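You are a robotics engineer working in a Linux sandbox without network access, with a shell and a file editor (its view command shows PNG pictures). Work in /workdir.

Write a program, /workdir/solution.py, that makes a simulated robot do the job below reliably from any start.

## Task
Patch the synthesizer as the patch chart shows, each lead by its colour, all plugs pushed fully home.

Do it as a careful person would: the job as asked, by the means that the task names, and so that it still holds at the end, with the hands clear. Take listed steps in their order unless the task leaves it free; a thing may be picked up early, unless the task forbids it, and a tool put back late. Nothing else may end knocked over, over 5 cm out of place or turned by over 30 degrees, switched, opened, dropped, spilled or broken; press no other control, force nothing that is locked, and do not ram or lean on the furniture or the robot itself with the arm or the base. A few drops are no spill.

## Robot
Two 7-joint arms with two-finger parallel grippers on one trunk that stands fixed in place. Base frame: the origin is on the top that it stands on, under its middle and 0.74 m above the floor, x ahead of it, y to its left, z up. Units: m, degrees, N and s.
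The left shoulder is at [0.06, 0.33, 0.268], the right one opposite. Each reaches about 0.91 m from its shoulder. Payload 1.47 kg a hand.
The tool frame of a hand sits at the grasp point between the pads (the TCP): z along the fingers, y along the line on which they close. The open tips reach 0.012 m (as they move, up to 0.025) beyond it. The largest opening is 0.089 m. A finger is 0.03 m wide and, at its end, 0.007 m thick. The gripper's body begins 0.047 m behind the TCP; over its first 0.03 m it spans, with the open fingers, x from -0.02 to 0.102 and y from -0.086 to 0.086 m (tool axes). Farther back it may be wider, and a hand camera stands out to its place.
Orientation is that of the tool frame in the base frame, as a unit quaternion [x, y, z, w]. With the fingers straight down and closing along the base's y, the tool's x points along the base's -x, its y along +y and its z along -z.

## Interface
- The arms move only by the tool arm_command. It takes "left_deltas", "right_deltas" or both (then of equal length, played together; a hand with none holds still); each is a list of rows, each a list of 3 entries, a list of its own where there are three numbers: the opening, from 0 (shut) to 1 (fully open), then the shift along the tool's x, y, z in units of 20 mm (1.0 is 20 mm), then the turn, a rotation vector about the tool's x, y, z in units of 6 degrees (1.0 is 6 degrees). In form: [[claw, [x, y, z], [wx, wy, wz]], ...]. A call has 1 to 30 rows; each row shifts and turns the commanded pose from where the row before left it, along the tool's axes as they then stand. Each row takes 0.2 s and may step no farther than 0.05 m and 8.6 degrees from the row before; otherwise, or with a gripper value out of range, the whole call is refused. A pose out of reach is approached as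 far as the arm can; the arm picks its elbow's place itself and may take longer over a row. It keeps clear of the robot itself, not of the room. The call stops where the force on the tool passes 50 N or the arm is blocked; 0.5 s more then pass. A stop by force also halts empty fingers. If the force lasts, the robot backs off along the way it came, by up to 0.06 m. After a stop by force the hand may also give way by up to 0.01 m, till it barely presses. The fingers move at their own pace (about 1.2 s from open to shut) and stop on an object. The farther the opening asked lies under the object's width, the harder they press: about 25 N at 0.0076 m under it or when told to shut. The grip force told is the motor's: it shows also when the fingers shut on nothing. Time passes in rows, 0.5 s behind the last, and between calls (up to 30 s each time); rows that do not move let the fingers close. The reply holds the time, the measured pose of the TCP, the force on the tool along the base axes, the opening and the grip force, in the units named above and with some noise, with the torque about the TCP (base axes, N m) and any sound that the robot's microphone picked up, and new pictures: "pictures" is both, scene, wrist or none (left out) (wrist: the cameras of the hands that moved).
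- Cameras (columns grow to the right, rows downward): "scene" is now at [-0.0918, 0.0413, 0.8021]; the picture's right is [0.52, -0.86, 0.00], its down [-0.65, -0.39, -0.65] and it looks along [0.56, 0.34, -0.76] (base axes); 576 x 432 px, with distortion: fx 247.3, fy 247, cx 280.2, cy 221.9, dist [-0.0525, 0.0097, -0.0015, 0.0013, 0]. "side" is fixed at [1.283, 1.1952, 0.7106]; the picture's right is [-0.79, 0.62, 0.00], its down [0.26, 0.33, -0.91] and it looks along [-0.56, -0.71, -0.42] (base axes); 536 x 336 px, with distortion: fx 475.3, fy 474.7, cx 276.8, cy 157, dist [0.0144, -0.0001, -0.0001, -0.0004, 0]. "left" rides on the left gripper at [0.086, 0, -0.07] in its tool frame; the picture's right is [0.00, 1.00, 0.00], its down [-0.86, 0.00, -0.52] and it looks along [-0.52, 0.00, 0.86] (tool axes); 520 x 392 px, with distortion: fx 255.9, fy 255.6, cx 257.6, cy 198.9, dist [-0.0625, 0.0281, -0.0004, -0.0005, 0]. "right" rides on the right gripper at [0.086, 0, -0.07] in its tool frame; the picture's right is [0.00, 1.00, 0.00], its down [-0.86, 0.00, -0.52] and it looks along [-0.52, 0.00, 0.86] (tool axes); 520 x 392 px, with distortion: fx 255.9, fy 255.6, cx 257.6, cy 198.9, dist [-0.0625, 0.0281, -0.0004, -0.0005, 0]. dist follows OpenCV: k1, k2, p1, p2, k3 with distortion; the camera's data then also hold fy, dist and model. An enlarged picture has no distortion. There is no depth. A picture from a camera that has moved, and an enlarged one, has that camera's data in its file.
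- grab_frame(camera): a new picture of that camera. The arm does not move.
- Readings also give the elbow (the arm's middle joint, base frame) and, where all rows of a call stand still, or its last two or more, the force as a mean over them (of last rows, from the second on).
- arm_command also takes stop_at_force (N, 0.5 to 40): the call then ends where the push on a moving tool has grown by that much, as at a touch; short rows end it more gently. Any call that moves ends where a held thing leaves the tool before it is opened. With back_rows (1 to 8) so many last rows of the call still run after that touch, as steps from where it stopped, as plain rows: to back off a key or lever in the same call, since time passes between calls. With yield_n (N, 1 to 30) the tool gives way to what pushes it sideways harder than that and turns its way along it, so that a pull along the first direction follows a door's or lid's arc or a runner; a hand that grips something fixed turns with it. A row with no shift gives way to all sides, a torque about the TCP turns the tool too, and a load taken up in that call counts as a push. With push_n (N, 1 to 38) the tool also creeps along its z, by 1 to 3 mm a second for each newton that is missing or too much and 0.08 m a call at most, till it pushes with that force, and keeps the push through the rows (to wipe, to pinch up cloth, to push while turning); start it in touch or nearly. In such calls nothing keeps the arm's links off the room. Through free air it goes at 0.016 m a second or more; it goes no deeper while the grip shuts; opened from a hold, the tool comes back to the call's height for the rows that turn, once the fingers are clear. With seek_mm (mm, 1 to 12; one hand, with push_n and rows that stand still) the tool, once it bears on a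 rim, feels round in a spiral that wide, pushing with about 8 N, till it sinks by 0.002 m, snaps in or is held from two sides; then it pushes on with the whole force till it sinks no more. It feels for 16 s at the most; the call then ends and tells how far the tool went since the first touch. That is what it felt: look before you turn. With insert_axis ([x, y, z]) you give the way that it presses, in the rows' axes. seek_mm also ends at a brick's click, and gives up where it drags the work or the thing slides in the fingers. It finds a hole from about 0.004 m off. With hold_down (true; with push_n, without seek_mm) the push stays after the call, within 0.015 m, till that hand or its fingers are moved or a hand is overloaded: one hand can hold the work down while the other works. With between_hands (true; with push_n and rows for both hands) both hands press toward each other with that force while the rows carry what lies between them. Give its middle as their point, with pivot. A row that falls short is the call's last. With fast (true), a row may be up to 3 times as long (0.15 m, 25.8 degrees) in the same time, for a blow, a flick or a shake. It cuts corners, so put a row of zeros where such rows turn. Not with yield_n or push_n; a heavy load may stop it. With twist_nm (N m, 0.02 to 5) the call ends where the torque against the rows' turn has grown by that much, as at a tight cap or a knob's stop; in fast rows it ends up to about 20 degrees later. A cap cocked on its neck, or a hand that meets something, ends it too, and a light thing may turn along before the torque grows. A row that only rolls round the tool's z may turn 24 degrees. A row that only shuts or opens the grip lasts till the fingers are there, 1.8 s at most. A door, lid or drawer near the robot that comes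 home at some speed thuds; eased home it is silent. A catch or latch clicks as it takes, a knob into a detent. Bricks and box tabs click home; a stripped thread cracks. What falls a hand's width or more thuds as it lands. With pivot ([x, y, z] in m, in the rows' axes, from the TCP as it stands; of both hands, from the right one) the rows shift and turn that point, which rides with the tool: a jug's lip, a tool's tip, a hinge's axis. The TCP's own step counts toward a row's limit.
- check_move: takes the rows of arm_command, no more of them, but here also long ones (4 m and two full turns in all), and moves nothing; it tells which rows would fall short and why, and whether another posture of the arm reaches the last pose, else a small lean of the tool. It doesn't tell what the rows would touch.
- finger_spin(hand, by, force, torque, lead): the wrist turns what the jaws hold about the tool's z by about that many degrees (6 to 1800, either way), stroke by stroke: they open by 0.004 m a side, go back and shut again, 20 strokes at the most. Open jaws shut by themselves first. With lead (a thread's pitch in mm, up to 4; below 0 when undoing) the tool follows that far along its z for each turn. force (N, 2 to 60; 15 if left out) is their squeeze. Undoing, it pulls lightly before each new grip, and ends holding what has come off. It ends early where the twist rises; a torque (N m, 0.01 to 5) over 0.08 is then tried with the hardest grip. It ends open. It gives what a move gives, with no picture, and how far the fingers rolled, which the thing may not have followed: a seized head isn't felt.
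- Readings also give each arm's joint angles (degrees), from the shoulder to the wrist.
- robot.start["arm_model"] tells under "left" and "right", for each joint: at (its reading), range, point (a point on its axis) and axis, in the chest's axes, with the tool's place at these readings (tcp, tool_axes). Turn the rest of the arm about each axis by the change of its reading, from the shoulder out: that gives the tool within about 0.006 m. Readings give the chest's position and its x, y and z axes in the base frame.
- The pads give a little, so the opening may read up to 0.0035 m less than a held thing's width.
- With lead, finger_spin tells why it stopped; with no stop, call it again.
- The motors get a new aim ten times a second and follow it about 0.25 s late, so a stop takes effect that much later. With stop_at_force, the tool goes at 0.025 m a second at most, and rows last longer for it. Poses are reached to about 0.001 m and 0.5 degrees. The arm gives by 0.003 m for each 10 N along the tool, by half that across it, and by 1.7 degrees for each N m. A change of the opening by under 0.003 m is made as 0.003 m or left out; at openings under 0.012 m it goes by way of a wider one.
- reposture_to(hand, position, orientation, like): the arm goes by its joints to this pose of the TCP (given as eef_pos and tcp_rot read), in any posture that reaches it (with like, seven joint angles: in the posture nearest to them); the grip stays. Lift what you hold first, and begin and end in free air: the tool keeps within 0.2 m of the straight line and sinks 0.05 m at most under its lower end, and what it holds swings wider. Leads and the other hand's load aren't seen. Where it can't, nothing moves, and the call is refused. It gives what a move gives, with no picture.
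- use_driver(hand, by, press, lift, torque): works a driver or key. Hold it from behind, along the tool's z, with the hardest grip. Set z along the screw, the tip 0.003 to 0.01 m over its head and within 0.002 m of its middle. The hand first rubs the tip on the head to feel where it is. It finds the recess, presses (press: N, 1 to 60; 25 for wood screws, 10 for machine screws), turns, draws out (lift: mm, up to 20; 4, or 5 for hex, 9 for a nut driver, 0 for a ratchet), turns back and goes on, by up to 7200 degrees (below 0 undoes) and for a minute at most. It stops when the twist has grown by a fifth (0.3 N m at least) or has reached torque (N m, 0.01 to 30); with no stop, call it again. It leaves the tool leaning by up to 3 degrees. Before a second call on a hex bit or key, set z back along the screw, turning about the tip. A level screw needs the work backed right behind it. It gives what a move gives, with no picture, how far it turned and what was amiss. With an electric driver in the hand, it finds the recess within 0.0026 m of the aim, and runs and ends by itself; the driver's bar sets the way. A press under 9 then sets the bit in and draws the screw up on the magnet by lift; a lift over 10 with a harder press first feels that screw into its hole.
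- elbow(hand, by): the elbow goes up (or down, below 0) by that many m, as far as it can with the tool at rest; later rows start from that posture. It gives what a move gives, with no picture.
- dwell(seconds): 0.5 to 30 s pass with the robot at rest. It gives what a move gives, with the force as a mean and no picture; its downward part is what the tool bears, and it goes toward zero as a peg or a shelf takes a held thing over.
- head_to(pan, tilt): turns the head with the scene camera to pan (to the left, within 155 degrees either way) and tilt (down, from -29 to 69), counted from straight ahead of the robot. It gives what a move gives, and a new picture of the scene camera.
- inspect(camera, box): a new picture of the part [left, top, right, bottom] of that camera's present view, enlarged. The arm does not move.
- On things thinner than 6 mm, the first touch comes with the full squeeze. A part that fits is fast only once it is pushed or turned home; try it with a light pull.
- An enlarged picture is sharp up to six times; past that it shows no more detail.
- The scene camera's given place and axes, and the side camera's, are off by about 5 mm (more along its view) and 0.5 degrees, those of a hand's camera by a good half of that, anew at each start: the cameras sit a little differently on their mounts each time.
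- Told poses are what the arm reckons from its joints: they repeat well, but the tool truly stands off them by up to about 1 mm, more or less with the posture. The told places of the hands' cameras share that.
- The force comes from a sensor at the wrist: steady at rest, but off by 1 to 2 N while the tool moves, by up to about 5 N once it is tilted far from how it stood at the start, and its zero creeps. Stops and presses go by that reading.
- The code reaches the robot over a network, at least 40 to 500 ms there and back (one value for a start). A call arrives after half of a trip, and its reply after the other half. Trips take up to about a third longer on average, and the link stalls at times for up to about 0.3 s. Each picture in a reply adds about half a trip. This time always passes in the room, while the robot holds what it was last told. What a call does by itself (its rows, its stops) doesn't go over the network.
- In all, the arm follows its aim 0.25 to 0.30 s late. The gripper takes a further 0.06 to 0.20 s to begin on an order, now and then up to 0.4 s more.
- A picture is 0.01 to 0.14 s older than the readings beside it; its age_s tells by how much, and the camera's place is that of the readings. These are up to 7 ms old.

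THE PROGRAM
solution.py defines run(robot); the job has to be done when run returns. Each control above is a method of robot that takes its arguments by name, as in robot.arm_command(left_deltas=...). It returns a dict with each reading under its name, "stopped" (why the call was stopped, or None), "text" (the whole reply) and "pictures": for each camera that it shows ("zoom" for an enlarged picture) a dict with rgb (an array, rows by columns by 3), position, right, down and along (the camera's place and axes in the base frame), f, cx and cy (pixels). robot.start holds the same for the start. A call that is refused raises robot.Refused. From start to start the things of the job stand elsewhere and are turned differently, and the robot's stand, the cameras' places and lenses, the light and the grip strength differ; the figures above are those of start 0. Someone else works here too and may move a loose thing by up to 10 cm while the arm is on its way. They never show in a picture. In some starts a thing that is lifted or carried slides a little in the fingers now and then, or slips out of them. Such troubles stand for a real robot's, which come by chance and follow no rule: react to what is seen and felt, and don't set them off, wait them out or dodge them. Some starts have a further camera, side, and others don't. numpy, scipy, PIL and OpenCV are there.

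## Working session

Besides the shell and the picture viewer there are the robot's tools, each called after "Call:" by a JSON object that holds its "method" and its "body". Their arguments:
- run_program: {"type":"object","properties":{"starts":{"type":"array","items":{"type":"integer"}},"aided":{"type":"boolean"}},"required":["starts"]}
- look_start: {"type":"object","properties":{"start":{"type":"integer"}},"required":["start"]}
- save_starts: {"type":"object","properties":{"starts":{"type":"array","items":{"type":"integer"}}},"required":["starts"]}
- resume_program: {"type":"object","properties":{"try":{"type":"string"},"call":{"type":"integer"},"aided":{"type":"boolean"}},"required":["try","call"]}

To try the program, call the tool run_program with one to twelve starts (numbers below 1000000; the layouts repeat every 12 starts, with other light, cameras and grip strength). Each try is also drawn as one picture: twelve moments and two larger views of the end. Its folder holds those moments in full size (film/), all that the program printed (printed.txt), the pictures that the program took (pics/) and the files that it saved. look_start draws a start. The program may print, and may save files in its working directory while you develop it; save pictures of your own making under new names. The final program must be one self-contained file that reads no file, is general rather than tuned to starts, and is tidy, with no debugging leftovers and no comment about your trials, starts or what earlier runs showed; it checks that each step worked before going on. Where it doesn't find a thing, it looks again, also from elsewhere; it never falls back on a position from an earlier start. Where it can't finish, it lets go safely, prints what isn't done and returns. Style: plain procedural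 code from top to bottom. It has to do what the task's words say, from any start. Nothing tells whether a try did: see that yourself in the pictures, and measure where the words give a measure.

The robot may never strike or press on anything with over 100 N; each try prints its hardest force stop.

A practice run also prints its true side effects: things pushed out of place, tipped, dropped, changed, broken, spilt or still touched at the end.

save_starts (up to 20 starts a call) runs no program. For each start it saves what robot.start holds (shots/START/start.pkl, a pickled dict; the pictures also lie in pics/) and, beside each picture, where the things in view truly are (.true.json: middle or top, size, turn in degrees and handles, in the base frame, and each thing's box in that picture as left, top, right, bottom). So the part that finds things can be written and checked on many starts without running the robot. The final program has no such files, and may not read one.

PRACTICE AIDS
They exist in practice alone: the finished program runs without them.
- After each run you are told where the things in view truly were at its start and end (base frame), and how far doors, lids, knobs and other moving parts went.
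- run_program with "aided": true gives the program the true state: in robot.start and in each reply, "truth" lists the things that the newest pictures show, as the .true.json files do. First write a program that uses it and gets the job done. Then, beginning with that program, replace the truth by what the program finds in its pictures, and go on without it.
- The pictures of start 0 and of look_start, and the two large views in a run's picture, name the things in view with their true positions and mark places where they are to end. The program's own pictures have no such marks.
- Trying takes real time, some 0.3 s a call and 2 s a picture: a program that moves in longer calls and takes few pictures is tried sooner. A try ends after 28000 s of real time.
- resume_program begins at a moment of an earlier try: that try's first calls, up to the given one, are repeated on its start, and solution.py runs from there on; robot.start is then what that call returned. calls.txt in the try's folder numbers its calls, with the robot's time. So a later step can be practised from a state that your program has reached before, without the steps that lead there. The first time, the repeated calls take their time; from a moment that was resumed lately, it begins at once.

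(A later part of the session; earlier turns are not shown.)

View /workdir/w/scene0.png

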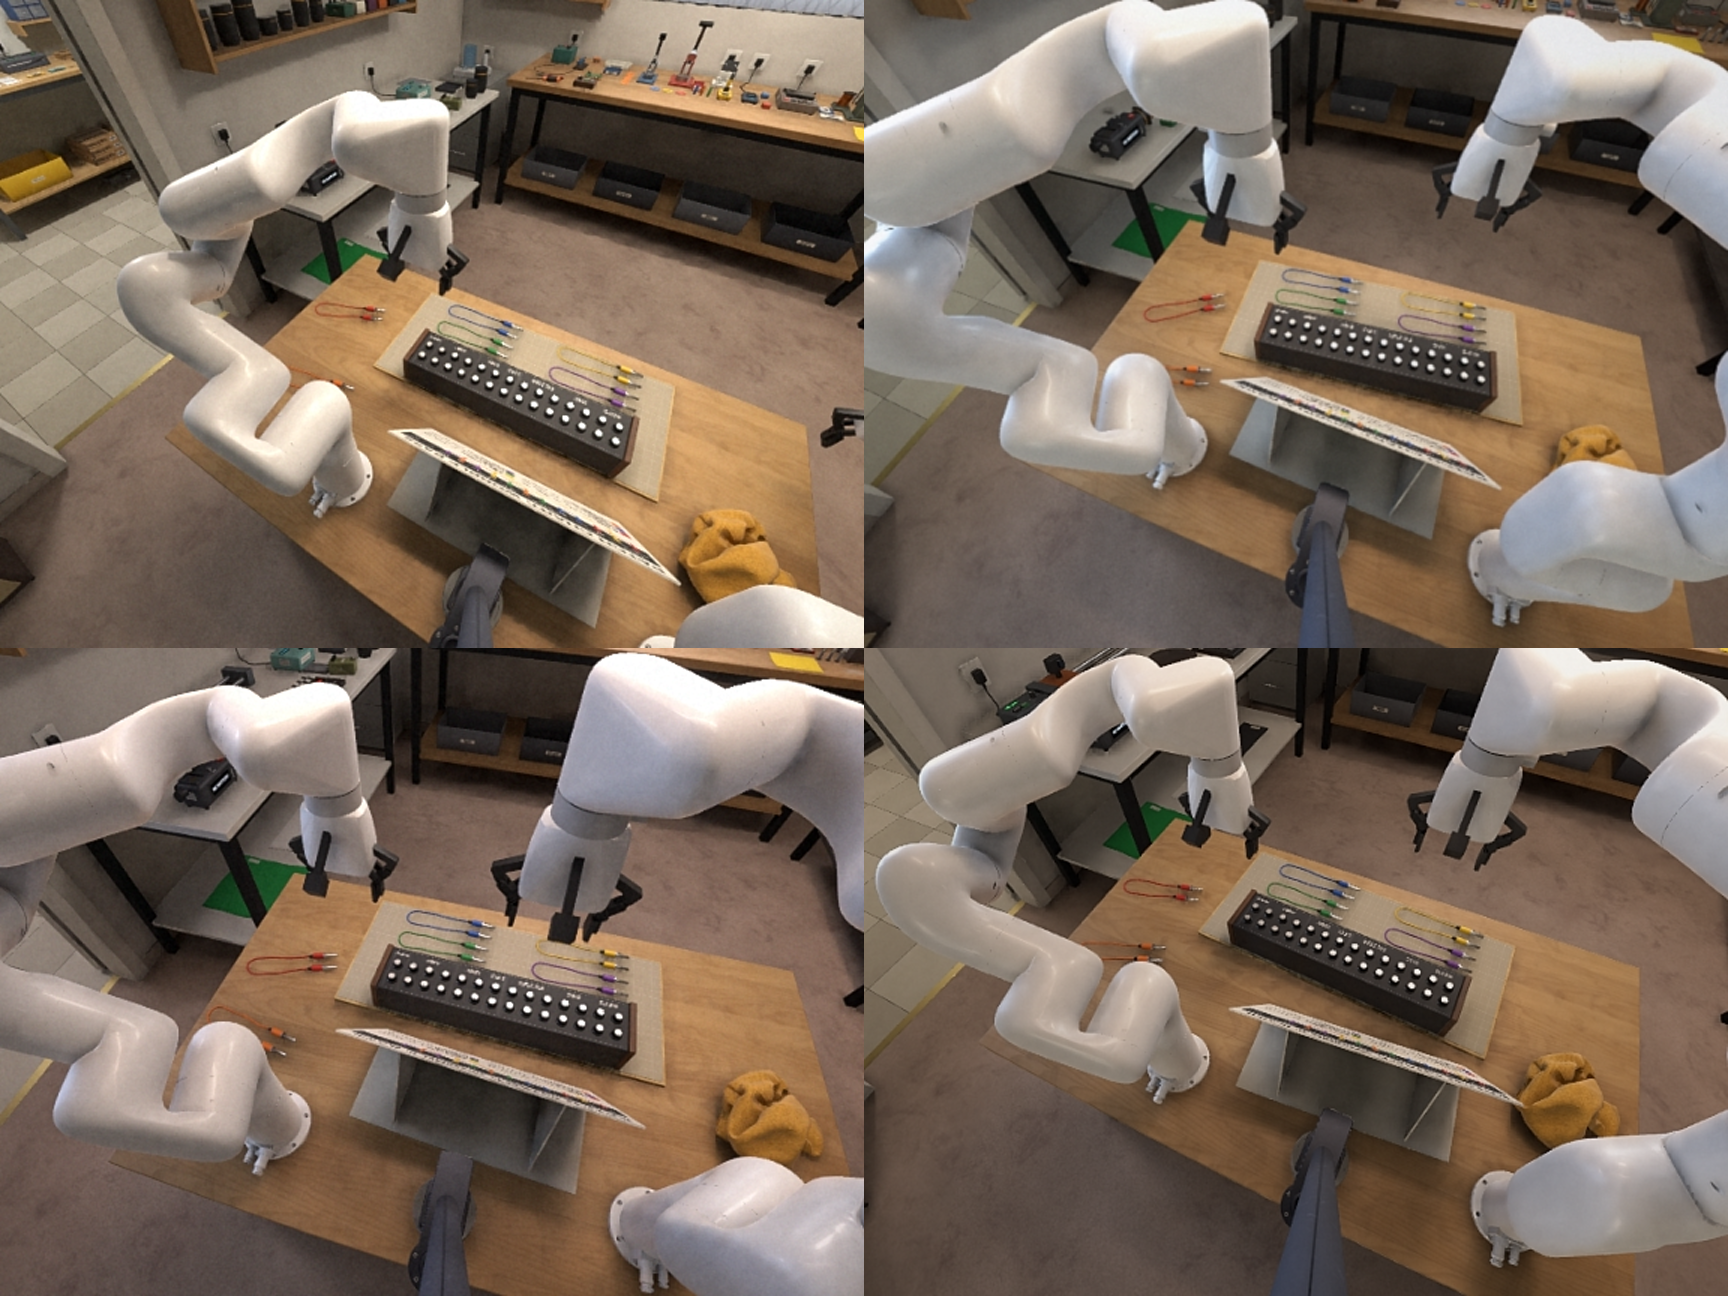

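View /workdir/w/side0.png

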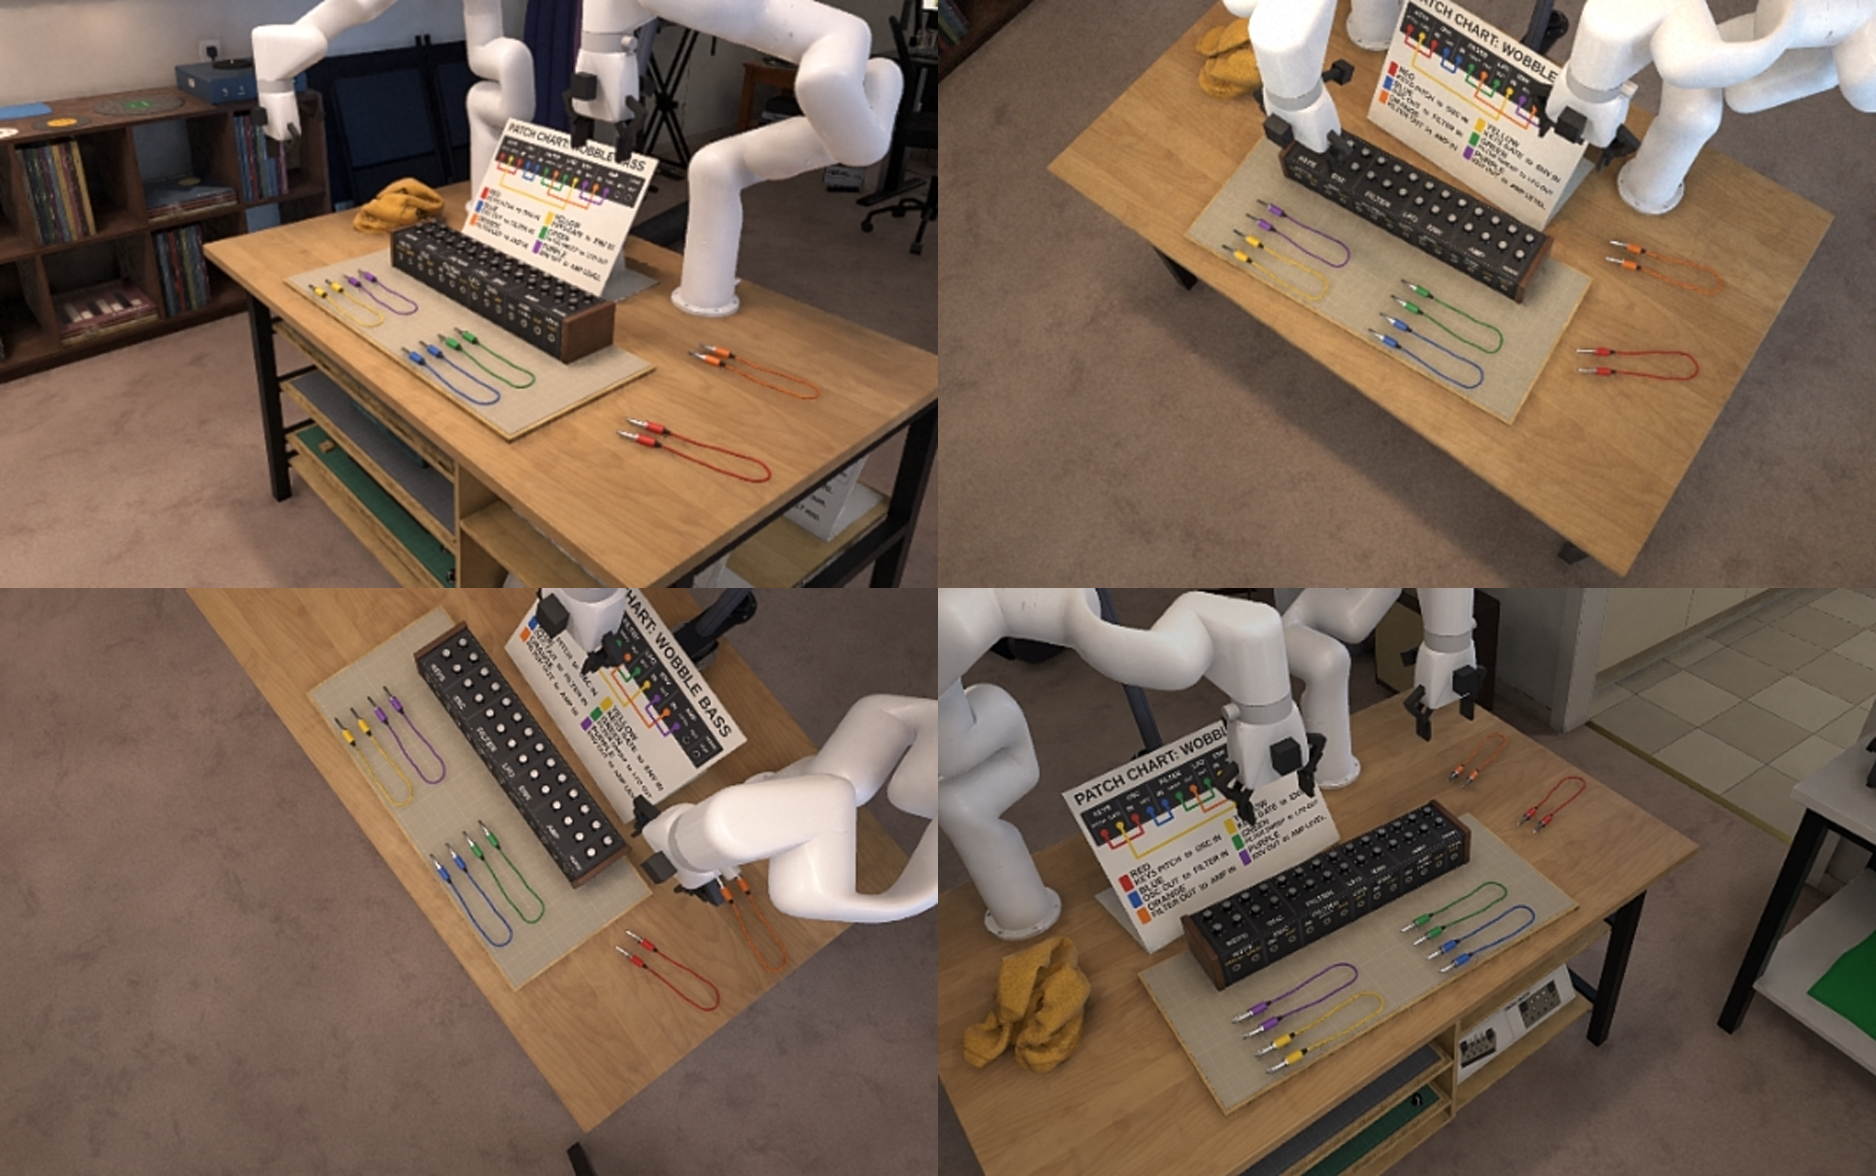

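View /workdir/w/side1.png

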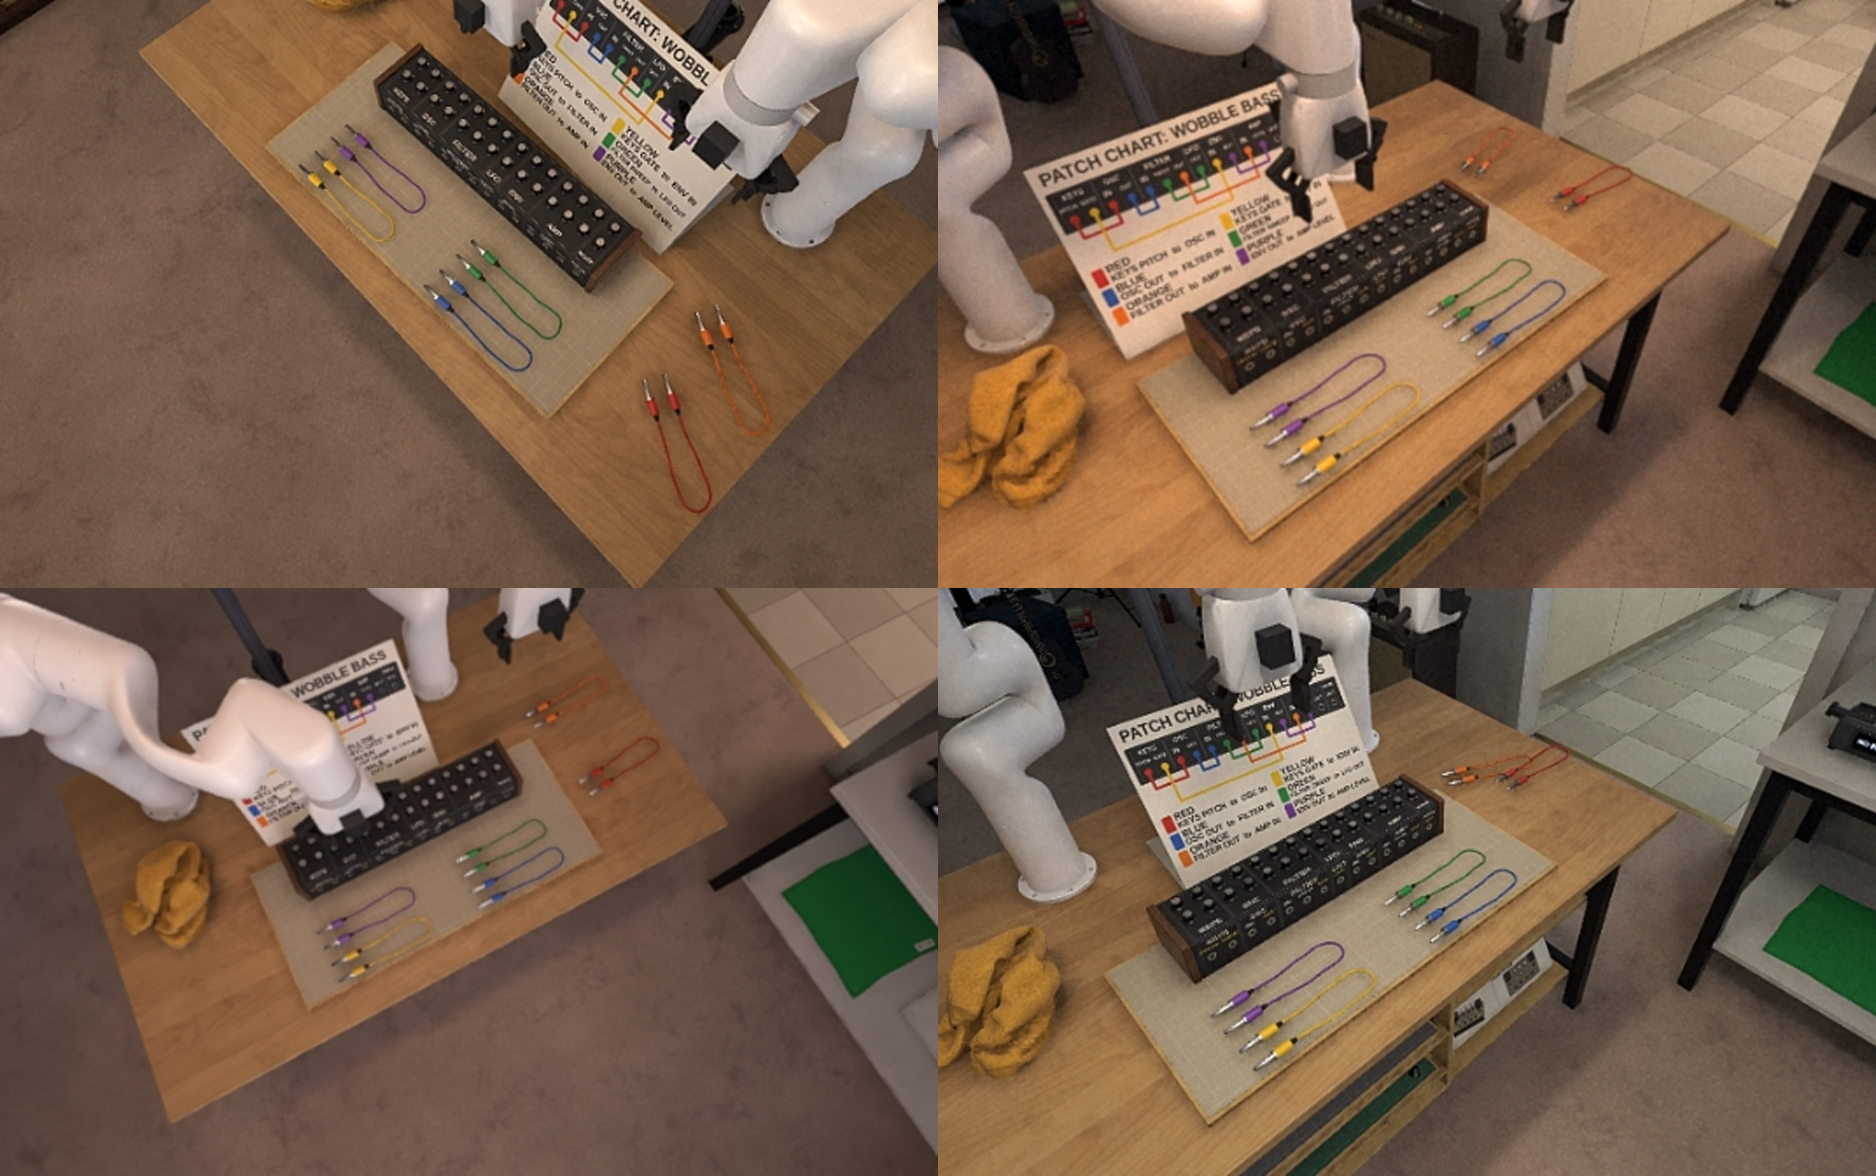

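View /workdir/w/side2.png

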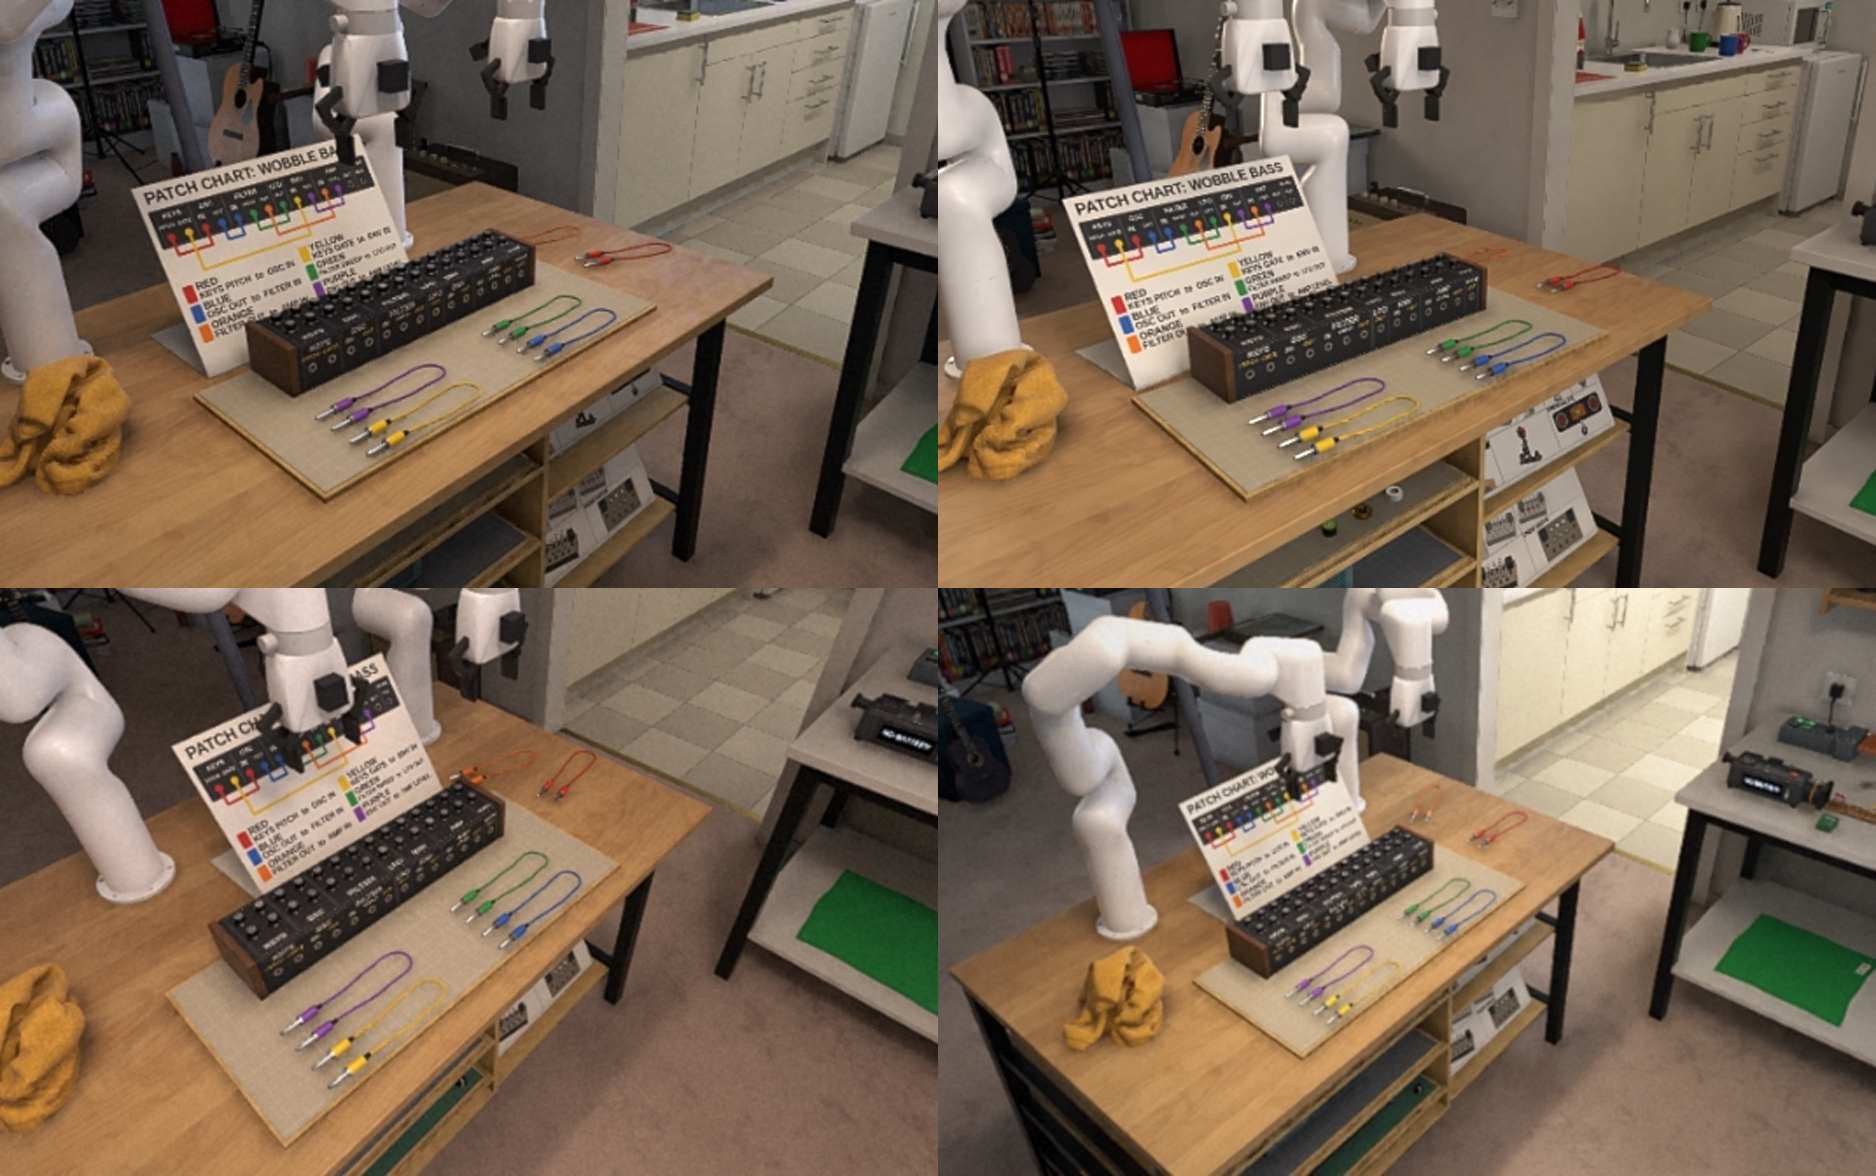

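```bash
cd /workdir; python3 -c "
import json,glob
for s in range(12):
    seen={}
    for c in ['scene','left','right','side']:
        for t in json.load(open(f'shots/{s}/pics/000_{c}.true.json'))['things']:
            seen[(t['name'],tuple(t['centre']))]=t
    print('--',s)
    for k in sorted(seen):
        t=seen[k]
        if 'lead' not in k[0]: print('  ',k[0],t['centre'],t.get('yaw'),t.get('size'),{a:b for a,b in t.items() if a not in ('name','centre','yaw','size','box','tilt','foot_top_z')})
" | head -170
```

```text
-- 0
   blue patch plug [0.596, 0.182, 0.019] -145.0 [0.014, 0.014, 0.068] {}
   blue patch plug [0.632, 0.183, 0.019] -14.0 [0.014, 0.014, 0.068] {}
   green patch plug [0.521, 0.18, 0.019] -160.0 [0.014, 0.014, 0.068] {}
   green patch plug [0.557, 0.181, 0.019] -13.0 [0.014, 0.014, 0.068] {}
   orange patch plug [0.204, 0.468, 0.007] -157.0 [0.014, 0.014, 0.068] {}
   orange patch plug [0.239, 0.475, 0.007] 2.0 [0.014, 0.014, 0.068] {}
   red patch plug [0.464, 0.545, 0.007] -150.0 [0.014, 0.014, 0.068] {}
   red patch plug [0.497, 0.558, 0.007] -8.0 [0.014, 0.014, 0.068] {}
   yellow patch plug [0.602, -0.138, 0.019] -167.0 [0.014, 0.014, 0.068] {}
   yellow patch plug [0.638, -0.137, 0.019] -7.0 [0.014, 0.014, 0.068] {}
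-- 1
   blue patch plug [0.579, 0.099, 0.019] -142.0 [0.014, 0.014, 0.068] {}
   blue patch plug [0.615, 0.102, 0.019] -11.0 [0.014, 0.014, 0.068] {}
   green patch plug [0.504, 0.093, 0.019] -157.0 [0.014, 0.014, 0.068] {}
   green patch plug [0.54, 0.096, 0.019] -9.0 [0.014, 0.014, 0.068] {}
   orange patch plug [0.202, 0.361, 0.007] -152.0 [0.014, 0.014, 0.068] {}
   orange patch plug [0.236, 0.371, 0.007] 8.0 [0.014, 0.014, 0.068] {}
   red patch plug [0.414, 0.417, 0.007] -138.0 [0.014, 0.014, 0.068] {}
   red patch plug [0.444, 0.437, 0.007] 4.0 [0.014, 0.014, 0.068] {}
   yellow patch plug [0.604, -0.22, 0.019] -164.0 [0.014, 0.014, 0.068] {}
   yellow patch plug [0.64, -0.217, 0.019] -4.0 [0.014, 0.014, 0.068] {}
-- 2
   blue patch plug [0.599, 0.057, 0.019] -148.0 [0.014, 0.014, 0.068] {}
   blue patch plug [0.635, 0.056, 0.019] -17.0 [0.014, 0.014, 0.068] {}
   green patch plug [0.524, 0.059, 0.019] -163.0 [0.014, 0.014, 0.068] {}
   green patch plug [0.56, 0.058, 0.019] -16.0 [0.014, 0.014, 0.068] {}
   orange patch plug [0.195, 0.407, 0.007] -177.0 [0.014, 0.014, 0.068] {}
   orange patch plug [0.23, 0.401, 0.007] -18.0 [0.014, 0.014, 0.068] {}
   red patch plug [0.415, 0.387, 0.007] -153.0 [0.014, 0.014, 0.068] {}
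   red patch plug [0.449, 0.399, 0.007] -10.0 [0.014, 0.014, 0.068] {}
   yellow patch plug [0.589, -0.263, 0.019] -170.0 [0.014, 0.014, 0.068] {}
   yellow patch plug [0.625, -0.264, 0.019] -10.0 [0.014, 0.014, 0.068] {}
-- 3
   blue patch plug [0.606, 0.18, 0.019] -150.0 [0.014, 0.014, 0.068] {}
   blue patch plug [0.642, 0.178, 0.019] -18.0 [0.014, 0.014, 0.068] {}
   green patch plug [0.531, 0.184, 0.019] -164.0 [0.014, 0.014, 0.068] {}
   green patch plug [0.567, 0.182, 0.019] -17.0 [0.014, 0.014, 0.068] {}
   orange patch plug [0.242, 0.526, 0.007] -148.0 [0.014, 0.014, 0.068] {}
   orange patch plug [0.276, 0.538, 0.007] 11.0 [0.014, 0.014, 0.068] {}
   red patch plug [0.44, 0.545, 0.007] -158.0 [0.014, 0.014, 0.068] {}
   red patch plug [0.475, 0.553, 0.007] -16.0 [0.014, 0.014, 0.068] {}
   yellow patch plug [0.588, -0.14, 0.019] -172.0 [0.014, 0.014, 0.068] {}
   yellow patch plug [0.624, -0.142, 0.019] -11.0 [0.014, 0.014, 0.068] {}
-- 4
   blue patch plug [0.588, 0.014, 0.019] -144.0 [0.014, 0.014, 0.068] {}
   blue patch plug [0.624, 0.016, 0.019] -13.0 [0.014, 0.014, 0.068] {}
   green patch plug [0.513, 0.011, 0.019] -159.0 [0.014, 0.014, 0.068] {}
   green patch plug [0.549, 0.012, 0.019] -12.0 [0.014, 0.014, 0.068] {}
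   orange patch plug [0.308, 0.371, 0.007] 167.0 [0.014, 0.014, 0.068] {}
   orange patch plug [0.341, 0.356, 0.007] -34.0 [0.014, 0.014, 0.068] {}
   red patch plug [0.458, 0.388, 0.007] 161.0 [0.014, 0.014, 0.068] {}
   red patch plug [0.49, 0.372, 0.007] -56.0 [0.014, 0.014, 0.068] {}
   yellow patch plug [0.601, -0.306, 0.019] -166.0 [0.014, 0.014, 0.068] {}
   yellow patch plug [0.637, -0.304, 0.019] -6.0 [0.014, 0.014, 0.068] {}
-- 5
   blue patch plug [0.582, 0.184, 0.019] -148.0 [0.014, 0.014, 0.068] {}
   blue patch plug [0.618, 0.183, 0.019] -17.0 [0.014, 0.014, 0.068] {}
   green patch plug [0.507, 0.186, 0.019] -162.0 [0.014, 0.014, 0.068] {}
   green patch plug [0.543, 0.185, 0.019] -15.0 [0.014, 0.014, 0.068] {}
   orange patch plug [0.237, 0.519, 0.007] -149.0 [0.014, 0.014, 0.068] {}
   orange patch plug [0.271, 0.531, 0.007] 10.0 [0.014, 0.014, 0.068] {}
   red patch plug [0.439, 0.581, 0.007] -177.0 [0.014, 0.014, 0.068] {}
   red patch plug [0.475, 0.578, 0.007] -24.0 [0.014, 0.014, 0.068] {}
   yellow patch plug [0.575, -0.136, 0.019] -170.0 [0.014, 0.014, 0.068] {}
   yellow patch plug [0.611, -0.137, 0.019] -9.0 [0.014, 0.014, 0.068] {}
-- 6
   blue patch plug [0.582, 0.197, 0.019] -146.0 [0.014, 0.014, 0.068] {}
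   blue patch plug [0.618, 0.197, 0.019] -15.0 [0.014, 0.014, 0.068] {}
   green patch plug [0.508, 0.196, 0.019] -161.0 [0.014, 0.014, 0.068] {}
   green patch plug [0.543, 0.196, 0.019] -13.0 [0.014, 0.014, 0.068] {}
   orange patch plug [0.258, 0.515, 0.007] -164.0 [0.014, 0.014, 0.068] {}
   orange patch plug [0.293, 0.517, 0.007] -5.0 [0.014, 0.014, 0.068] {}
   red patch plug [0.465, 0.537, 0.007] -164.0 [0.014, 0.014, 0.068] {}
   red patch plug [0.501, 0.542, 0.007] -21.0 [0.014, 0.014, 0.068] {}
   yellow patch plug [0.585, -0.123, 0.019] -168.0 [0.014, 0.014, 0.068] {}
   yellow patch plug [0.621, -0.123, 0.019] -8.0 [0.014, 0.014, 0.068] {}
-- 7
   blue patch plug [0.592, 0.069, 0.019] -147.0 [0.014, 0.014, 0.068] {}
   blue patch plug [0.628, 0.069, 0.019] -15.0 [0.014, 0.014, 0.068] {}
   green patch plug [0.517, 0.069, 0.019] -161.0 [0.014, 0.014, 0.068] {}
   green patch plug [0.553, 0.069, 0.019] -14.0 [0.014, 0.014, 0.068] {}
   orange patch plug [0.314, 0.412, 0.007] -61.0 [0.014, 0.014, 0.068] {}
   orange patch plug [0.349, 0.401, 0.007] -32.0 [0.014, 0.014, 0.068] {}
   red patch plug [0.399, 0.481, 0.007] 177.0 [0.014, 0.014, 0.068] {}
   red patch plug [0.433, 0.479, 0.007] -180.0 [0.014, 0.014, 0.068] {}
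   yellow patch plug [0.591, -0.251, 0.019] -169.0 [0.014, 0.014, 0.068] {}
   yellow patch plug [0.627, -0.251, 0.019] -8.0 [0.014, 0.014, 0.068] {}
-- 8
   blue patch plug [0.575, 0.21, 0.019] -146.0 [0.014, 0.014, 0.068] {}
   blue patch plug [0.611, 0.211, 0.019] -15.0 [0.014, 0.014, 0.068] {}
   green patch plug [0.5, 0.21, 0.019] -161.0 [0.014, 0.014, 0.068] {}
   green patch plug [0.536, 0.21, 0.019] -14.0 [0.014, 0.014, 0.068] {}
   orange patch plug [0.243, 0.498, 0.007] -180.0 [0.014, 0.014, 0.068] {}
   orange patch plug [0.278, 0.491, 0.007] -21.0 [0.014, 0.014, 0.068] {}
   red patch plug [0.411, 0.566, 0.007] 169.0 [0.014, 0.014, 0.068] {}
   red patch plug [0.444, 0.554, 0.007] -49.0 [0.014, 0.014, 0.068] {}
   yellow patch plug [0.576, -0.11, 0.019] -168.0 [0.014, 0.014, 0.068] {}
   yellow patch plug [0.612, -0.109, 0.019] -8.0 [0.014, 0.014, 0.068] {}
-- 9
   blue patch plug [0.608, 0.196, 0.019] -149.0 [0.014, 0.014, 0.068] {}
   blue patch plug [0.644, 0.194, 0.019] -18.0 [0.014, 0.014, 0.068] {}
   green patch plug [0.533, 0.199, 0.019] -163.0 [0.014, 0.014, 0.068] {}
   green patch plug [0.569, 0.197, 0.019] -16.0 [0.014, 0.014, 0.068] {}
   orange patch plug [0.225, 0.495, 0.007] -171.0 [0.014, 0.014, 0.068] {}
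   orange patch plug [0.261, 0.493, 0.007] -12.0 [0.014, 0.014, 0.068] {}
   red patch plug [0.454, 0.577, 0.007] -177.0 [0.014, 0.014, 0.068] {}
   red patch plug [0.49, 0.574, 0.007] -33.0 [0.014, 0.014, 0.068] {}
   yellow patch plug [0.595, -0.124, 0.019] -171.0 [0.014, 0.014, 0.068] {}
   yellow patch plug [0.631, -0.126, 0.019] -10.0 [0.014, 0.014, 0.068] {}
-- 10
   blue patch plug [0.609, 0.01, 0.019] -148.0 [0.014, 0.014, 0.068] {}
   blue patch plug [0.645, 0.009, 0.019] -17.0 [0.014, 0.014, 0.068] {}
   green patch plug [0.534, 0.012, 0.019] -163.0 [0.014, 0.014, 0.068] {}
   green patch plug [0.57, 0.011, 0.019] -15.0 [0.014, 0.014, 0.068] {}
   orange patch plug [0.265, 0.284, 0.007] 179.0 [0.014, 0.014, 0.068] {}
   orange patch plug [0.3, 0.275, 0.007] -22.0 [0.014, 0.014, 0.068] {}
   red patch plug [0.427, 0.362, 0.007] -160.0 [0.014, 0.014, 0.068] {}
   red patch plug [0.462, 0.369, 0.007] -18.0 [0.014, 0.014, 0.068] {}
   yellow patch plug [0.601, -0.31, 0.019] -170.0 [0.014, 0.014, 0.068] {}
   yellow patch plug [0.637, -0.311, 0.019] -10.0 [0.014, 0.014, 0.068] {}
-- 11
   blue patch plug [0.595, 0.073, 0.019] -146.0 [0.014, 0.014, 0.068] {}
   blue patch plug [0.631, 0.073, 0.019] -15.0 [0.014, 0.014, 0.068] {}
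   green patch plug [0.52, 0.073, 0.019] -161.0 [0.014, 0.014, 0.068] {}
   green patch plug [0.556, 0.073, 0.019] -14.0 [0.014, 0.014, 0.068] {}
   orange patch plug [0.241, 0.416, 0.007] -140.0 [0.014, 0.014, 0.068] {}
   orange patch plug [0.272, 0.433, 0.007] 19.0 [0.014, 0.014, 0.068] {}
   red patch plug [0.431, 0.435, 0.007] -172.0 [0.014, 0.014, 0.068] {}
   red patch plug [0.467, 0.434, 0.007] -29.0 [0.014, 0.014, 0.068] {}
   yellow patch plug [0.594, -0.247, 0.019] -169.0 [0.014, 0.014, 0.068] {}
   yellow patch plug [0.63, -0.247, 0.019] -8.0 [0.014, 0.014, 0.068] {}
```

```bash
cd /workdir; cat > w/base.py <<'E'
import numpy as np, cv2, pickle, time
from scipy.spatial.transform import Rotation as Rot

def pose(r, hand):
    return np.array(r[hand+'_eef_pos']), Rot.from_quat(r[hand+'_tcp_rot']).as_matrix()

def down(yaw, tilt=0.0):
    """tool pointing down, its x at yaw; tilt>0 swings fingers toward -x of tool"""
    R0 = np.array([[1,0,0],[0,-1,0],[0,0,-1.0]])
    return Rot.from_euler('z', yaw, degrees=True).as_matrix() @ R0 @ Rot.from_euler('y', -tilt, degrees=True).as_matrix()

def rows_between(p0,R0,p1,R1,claw,step=0.04,turn=8.0):
    rv = Rot.from_matrix(R0.T@R1).as_rotvec()
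    n = int(max(1,np.ceil(np.linalg.norm(p1-p0)/step),np.ceil(np.degrees(np.linalg.norm(rv))/turn)))
    rows=[];R=R0
    for i in range(n):
        rows.append([claw,list(R.T@(p1-p0)/n/0.02),list(np.degrees(rv)/n/6)])
        R=R@Rot.from_rotvec(rv/n).as_matrix()
    return rows
S={}
def go(robot,hand,p,R,claw,**kw):
    p0,R0=pose(S['r'],hand)
    rows=rows_between(p0,R0,np.array(p,float),R,claw,kw.pop('step',0.04))
    for i in range(0,len(rows),30):
        S['r']=robot.arm_command(**{hand+'_deltas':rows[i:i+30]},**kw)
    r=S['r']
    p2,R2=pose(r,hand)
    print('go',hand,np.round(p,4),'err',np.round((p2-p)*1000,1),np.round(np.degrees(Rot.from_matrix(R.T@R2).as_rotvec()),2),r['stopped'],r[hand+'_joint angles'],r[hand+'_contact_force'],r[hand+'_grip_width'],r['time'])
    return r
E
cat w/base.py > solution.py; cat >> solution.py <<'E'
def run(robot):
    S['r']=robot.start
    t0=time.time()
    go(robot,'left',[0.45,0.3,0.3],down(-90),1)
    go(robot,'left',[0.55,0.15,0.25],down(0),1,pictures='wrist')
    r=go(robot,'left',[0.62,0.08,0.22],down(0,35),1,pictures='both')
    print(r['text'])
    robot.inspect(camera='left',box=[0,0,260,196])
    robot.inspect(camera='left',box=[130,100,390,296])
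    r=go(robot,'left',[0.55,0.08,0.10],down(0,30),1,pictures='both')
    r=robot.inspect(camera='left',box=[130,100,390,296])
    print(r['text']); print({k:v for k,v in r['pictures']['zoom'].items() if k!='rgb'}, r['pictures']['zoom']['rgb'].shape)
    r=go(robot,'left',[0.55,0.08,0.10],down(0,0),0.3,pictures='both')
    r=go(robot,'left',[0.56,0.18,0.08],down(90,0),0.3,pictures='both')
    r=robot.inspect(camera='left',box=[130,100,390,296])
    go(robot,'left',[0.55,0.35,0.25],down(90),1,pictures='wrist')
    go(robot,'right',[0.55,-0.3,0.25],down(90),1,pictures='wrist')
    go(robot,'right',[0.55,-0.1,0.25],down(0),1,pictures='wrist')
    print(time.time()-t0)
E
```

```text
(no output)
```

Call:
{"method": "run_program", "body": {"starts": [0], "aided": true}}

```text
start 0: the program ran to its end; ended at 23 s after 13 calls; force stops 0; side effects: synth chart is still touched; picture: runs/002_start0/film.png
truly, at the start (base frame, m): red patch lead middle [0.441, 0.655, 0.003]; red patch plug middle [0.497, 0.558, 0.007], turned -8.0 degrees; red patch plug middle [0.464, 0.545, 0.007], turned -150.0 degrees; yellow patch lead middle [0.617, -0.027, 0.015]; yellow patch plug middle [0.638, -0.137, 0.019], turned -7.0 degrees; yellow patch plug middle [0.602, -0.138, 0.019], turned -167.0 degrees; blue patch lead middle [0.612, 0.293, 0.015]; blue patch plug middle [0.632, 0.183, 0.019], turned -14.0 degrees; blue patch plug middle [0.596, 0.182, 0.019], turned -145.0 degrees; green patch lead middle [0.536, 0.292, 0.015]; green patch plug middle [0.557, 0.181, 0.019], turned -13.0 degrees; green patch plug middle [0.521, 0.18, 0.019], turned -160.0 degrees; orange patch lead middle [0.2, 0.58, 0.003]; orange patch plug middle [0.239, 0.475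, 0.007], turned 2.0 degrees; orange patch plug middle [0.204, 0.468, 0.007], turned -157.0 degrees; purple patch lead middle [0.542, -0.028, 0.015]
truly, at the end (base frame, m): red patch lead middle [0.441, 0.655, 0.003]; red patch plug middle [0.497, 0.558, 0.007], turned -8.0 degrees; red patch plug middle [0.464, 0.545, 0.007], turned -150.0 degrees; yellow patch lead middle [0.617, -0.027, 0.015]; yellow patch plug middle [0.638, -0.137, 0.019], turned -7.0 degrees; yellow patch plug middle [0.602, -0.138, 0.019], turned -167.0 degrees; blue patch lead middle [0.612, 0.293, 0.015]; blue patch plug middle [0.632, 0.183, 0.019], turned -14.0 degrees; blue patch plug middle [0.596, 0.182, 0.019], turned -145.0 degrees; green patch lead middle [0.536, 0.292, 0.015]; green patch plug middle [0.557, 0.181, 0.019], turned -13.0 degrees; green patch plug middle [0.521, 0.18, 0.019], turned -160.0 degrees; orange patch lead middle [0.2, 0.58, 0.003]; orange patch plug middle [0.239, 0.475, 0.007], turned 2.0 degrees; orange patch plug middle [0.204, 0.468, 0.007], turned -157.0 degrees; purple patch lead middle [0.542, -0.028, 0.015]
]
left_grip_width: 0.0888
left_finger_force: 0.0
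left_joint angles: [33.0, 56.3, -41.2, 35.4, 37.6, 117.2, 11.9]
left_elbow: [0.3019, 0.2142, 0.3979]
left hand out of reach, approached as far as the arm can: row 4 (row 4: the arm is stretched; short by 0.01 m and 4.0 degrees)
right_eef_pos: [0.5206, -0.4978, 0.1796]
right_tcp_rot: [-0.003, 1.0, -0.002, 0.0]
right_contact_force: [0.2, 0.0, -0.1]
right_wrist_torque: [0.0, 0.03, 0.0]
right_grip_width: 0.0888
right_finger_force: 0.0
right_joint angles: [2.7, 7.3, -23.5, 117.1, 3.2, 56.2, 157.4]
right_elbow: [0.146, -0.3471, 0.5531]
left joints allow a turn about the tool's z of: [190.0, -160.0]
the left upper arm leant on something, up to 43 N
chest position: [-0.0001, -0.0001, 0.2681]
chest axes: [[1.0, 0.0001, 0.0002], [-0.0001, 1.0, 0.0003], [-0.0002, -0.0003, 1.0]]
head pan, tilt: [31.2, 49.5]
hardest press of base, trunk or arm so far: 38 N
stops so far: 1
stopped in row 5 (left hand): the arm was blocked (upper arm on something outside); the commanded pose is now the measured one
go left [0.55 0.08 0.1 ] err [0.9 0.3 2. ] [-0.22  0.09  0.06] None [45.2, 55.1, -41.4, 65.4, 38.1, 101.0, 5.6] [-0.1, -0.5, 1.6] 0.0888 10.7
1.95 times; it has an f, cx and cy of its own
{'position': array([0.6611, 0.0801, 0.1193]), 'right': array([-1.0e-04, -1.0e+00,  2.7e-03]), 'down': array([-0.4873,  0.0025,  0.8732]), 'along': array([-0.8732, -0.0012, -0.4872]), 'f': 499.4, 'cx': 254.7, 'cy': 197.4, 'age_s': 0.027} (392, 520, 3)
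go left [0.55 0.08 0.1 ] err [-0.8 -0.7 -1.7] [0.11 0.11 0.11] None [73.7, 36.9, -54.3, 106.0, 35.9, 56.1, 3.7] [-0.3, 0.3, 0.1] 0.0269 12.9
go left [0.56 0.18 0.08] err [0.  0.6 0.2] [-0.   -0.16 -0.  ] None [75.5, 45.7, -68.2, 112.0, 50.6, 59.5, 73.4] [0.0, 0.1, -0.3] 0.0269 16.3
go left [0.55 0.35 0.25] err [ 0.4 -0.9  0.9] [ 0.    0.16 -0.16] None [74.2, 31.6, -91.4, 107.6, 32.6, 75.8, 63.7] [-0.3, 0.2, -0.2] 0.0888 18.9
go right [ 0.55 -0.3   0.25] err [-12.8 -91.1 -27.1] [ -0.75  -1.24 -41.84] stopped in row 8 (right hand): the arm was blocked (upper arm on something outside); the commanded pose is now the measured one [63.2, 72.0, -108.9, 110.4, 66.5, 99.1, 175.9] [0.0, 0.0, 0.1] 0.0888 21.7
go right [ 0.55 -0.1   0.25] err [ -12.2 -289.1  -24.6] [  -2.16    0.58 -131.32] stopped in row 1 (right hand): the arm was blocked (upper arm on something outside); the commanded pose is now the measured one [63.0, 73.0, -109.9, 110.5, 67.9, 100.4, 176.0] [0.0, 0.3, -0.3] 0.0888 22.8
19.57696008682251
```

```bash
cd /workdir; ls -R runs/002_start0 | head -70; cat runs/002_start0/printed.txt | head -30; cat runs/002_start0/calls.txt
```

```text
runs/002_start0:
calls.txt
film
film.png
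pics
printed.txt
solution.py

runs/002_start0/film:
00_0s.png
01_6s.png
02_6s.png
03_8s.png
04_11s.png
05_11s.png
06_13s.png
07_13s.png
08_16s.png
09_22s.png
10_22s.png
11_23s.png

runs/002_start0/pics:
000_left.json
000_left.png
000_right.json
000_right.png
000_scene.json
000_scene.png
000_side.json
000_side.png
002_left.json
002_left.png
004_left.json
004_left.png
004_scene.json
004_scene.png
005_zoom.json
005_zoom.png
006_zoom.json
006_zoom.png
007_left.json
007_left.png
007_scene.json
007_scene.png
008_zoom.json
008_zoom.png
009_left.json
009_left.png
009_scene.json
009_scene.png
010_left.json
010_left.png
010_scene.json
010_scene.png
011_zoom.json
011_zoom.png
012_left.json
012_left.png
013_right.json
013_right.png
015_right.json
015_right.png
go left [0.45 0.3  0.3 ] err [ 0.4  0.7 -1.1] [-0.41 -0.08  0.  ] None [74.5, -34.4, -54.8, 120.7, -27.7, 82.3, -60.7] [-0.4, -0.1, -0.2] 0.0888 3.1
go left [0.55 0.15 0.25] err [ 0.2 -1.   1. ] [-0.11  0.11  0.11] None [75.2, 17.7, -62.4, 101.5, 16.6, 70.7, 8.3] [-0.2, -0.1, 0.0] 0.0888 6.5
go left [0.62 0.08 0.22] err [-21.7  17.4  16.2] [ 0.22 12.51 -0.43] stopped in row 5 (left hand): the arm was blocked (upper arm on something outside); the commanded pose is now the measured one [33.0, 56.3, -41.2, 35.4, 37.6, 117.2, 11.9] [-0.2, -0.3, 1.1] 0.0888 8.3
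time: 8.3
left_eef_pos: [0.5983, 0.0974, 0.2362]
left_tcp_rot: [0.981, 0.003, -0.195, -0.003]
left_contact_force: [-0.2, -0.3, 1.1]
left_wrist_torque: [0.05, -0.09, -0.01]
left_grip_width: 0.0888
left_finger_force: 0.0
left_joint angles: [33.0, 56.3, -41.2, 35.4, 37.6, 117.2, 11.9]
left_elbow: [0.3019, 0.2142, 0.3979]
left hand out of reach, approached as far as the arm can: row 4 (row 4: the arm is stretched; short by 0.01 m and 4.0 degrees)
right_eef_pos: [0.5206, -0.4978, 0.1796]
right_tcp_rot: [-0.003, 1.0, -0.002, 0.0]
right_contact_force: [0.2, 0.0, -0.1]
right_wrist_torque: [0.0, 0.03, 0.0]
right_grip_width: 0.0888
right_finger_force: 0.0
right_joint angles: [2.7, 7.3, -23.5, 117.1, 3.2, 56.2, 157.4]
right_elbow: [0.146, -0.3471, 0.5531]
left joints allow a turn about the tool's z of: [190.0, -160.0]
the left upper arm leant on something, up to 43 N
chest position: [-0.0001, -0.0001, 0.2681]
chest axes: [[1.0, 0.0001, 0.0002], [-0.0001, 1.0, 0.0003], [-0.0002, -0.0003, 1.0]]
head pan, tilt: [31.2, 49.5]
hardest press of base, trunk or arm so far: 38 N
stops so far: 1
stopped in row 5 (left hand): the arm was blocked (upper arm on something outside); the commanded pose is now the measured one
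go left [0.55 0.08 0.1 ] err [0.9 0.3 2. ] [-0.22  0.09  0.06] None [45.2, 55.1, -41.4, 65.4, 38.1, 101.0, 5.6] [-0.1, -0.5, 1.6] 0.0888 10.7
1 3.1 s arm_command
2 6.5 s arm_command
3 8.3 s arm_command
4 8.7 s inspect
5 9.1 s inspect
6 10.7 s arm_command
7 11.2 s inspect
8 12.9 s arm_command
9 16.3 s arm_command
10 16.7 s inspect
11 18.9 s arm_command
12 21.7 s arm_command
13 22.8 s arm_command
```

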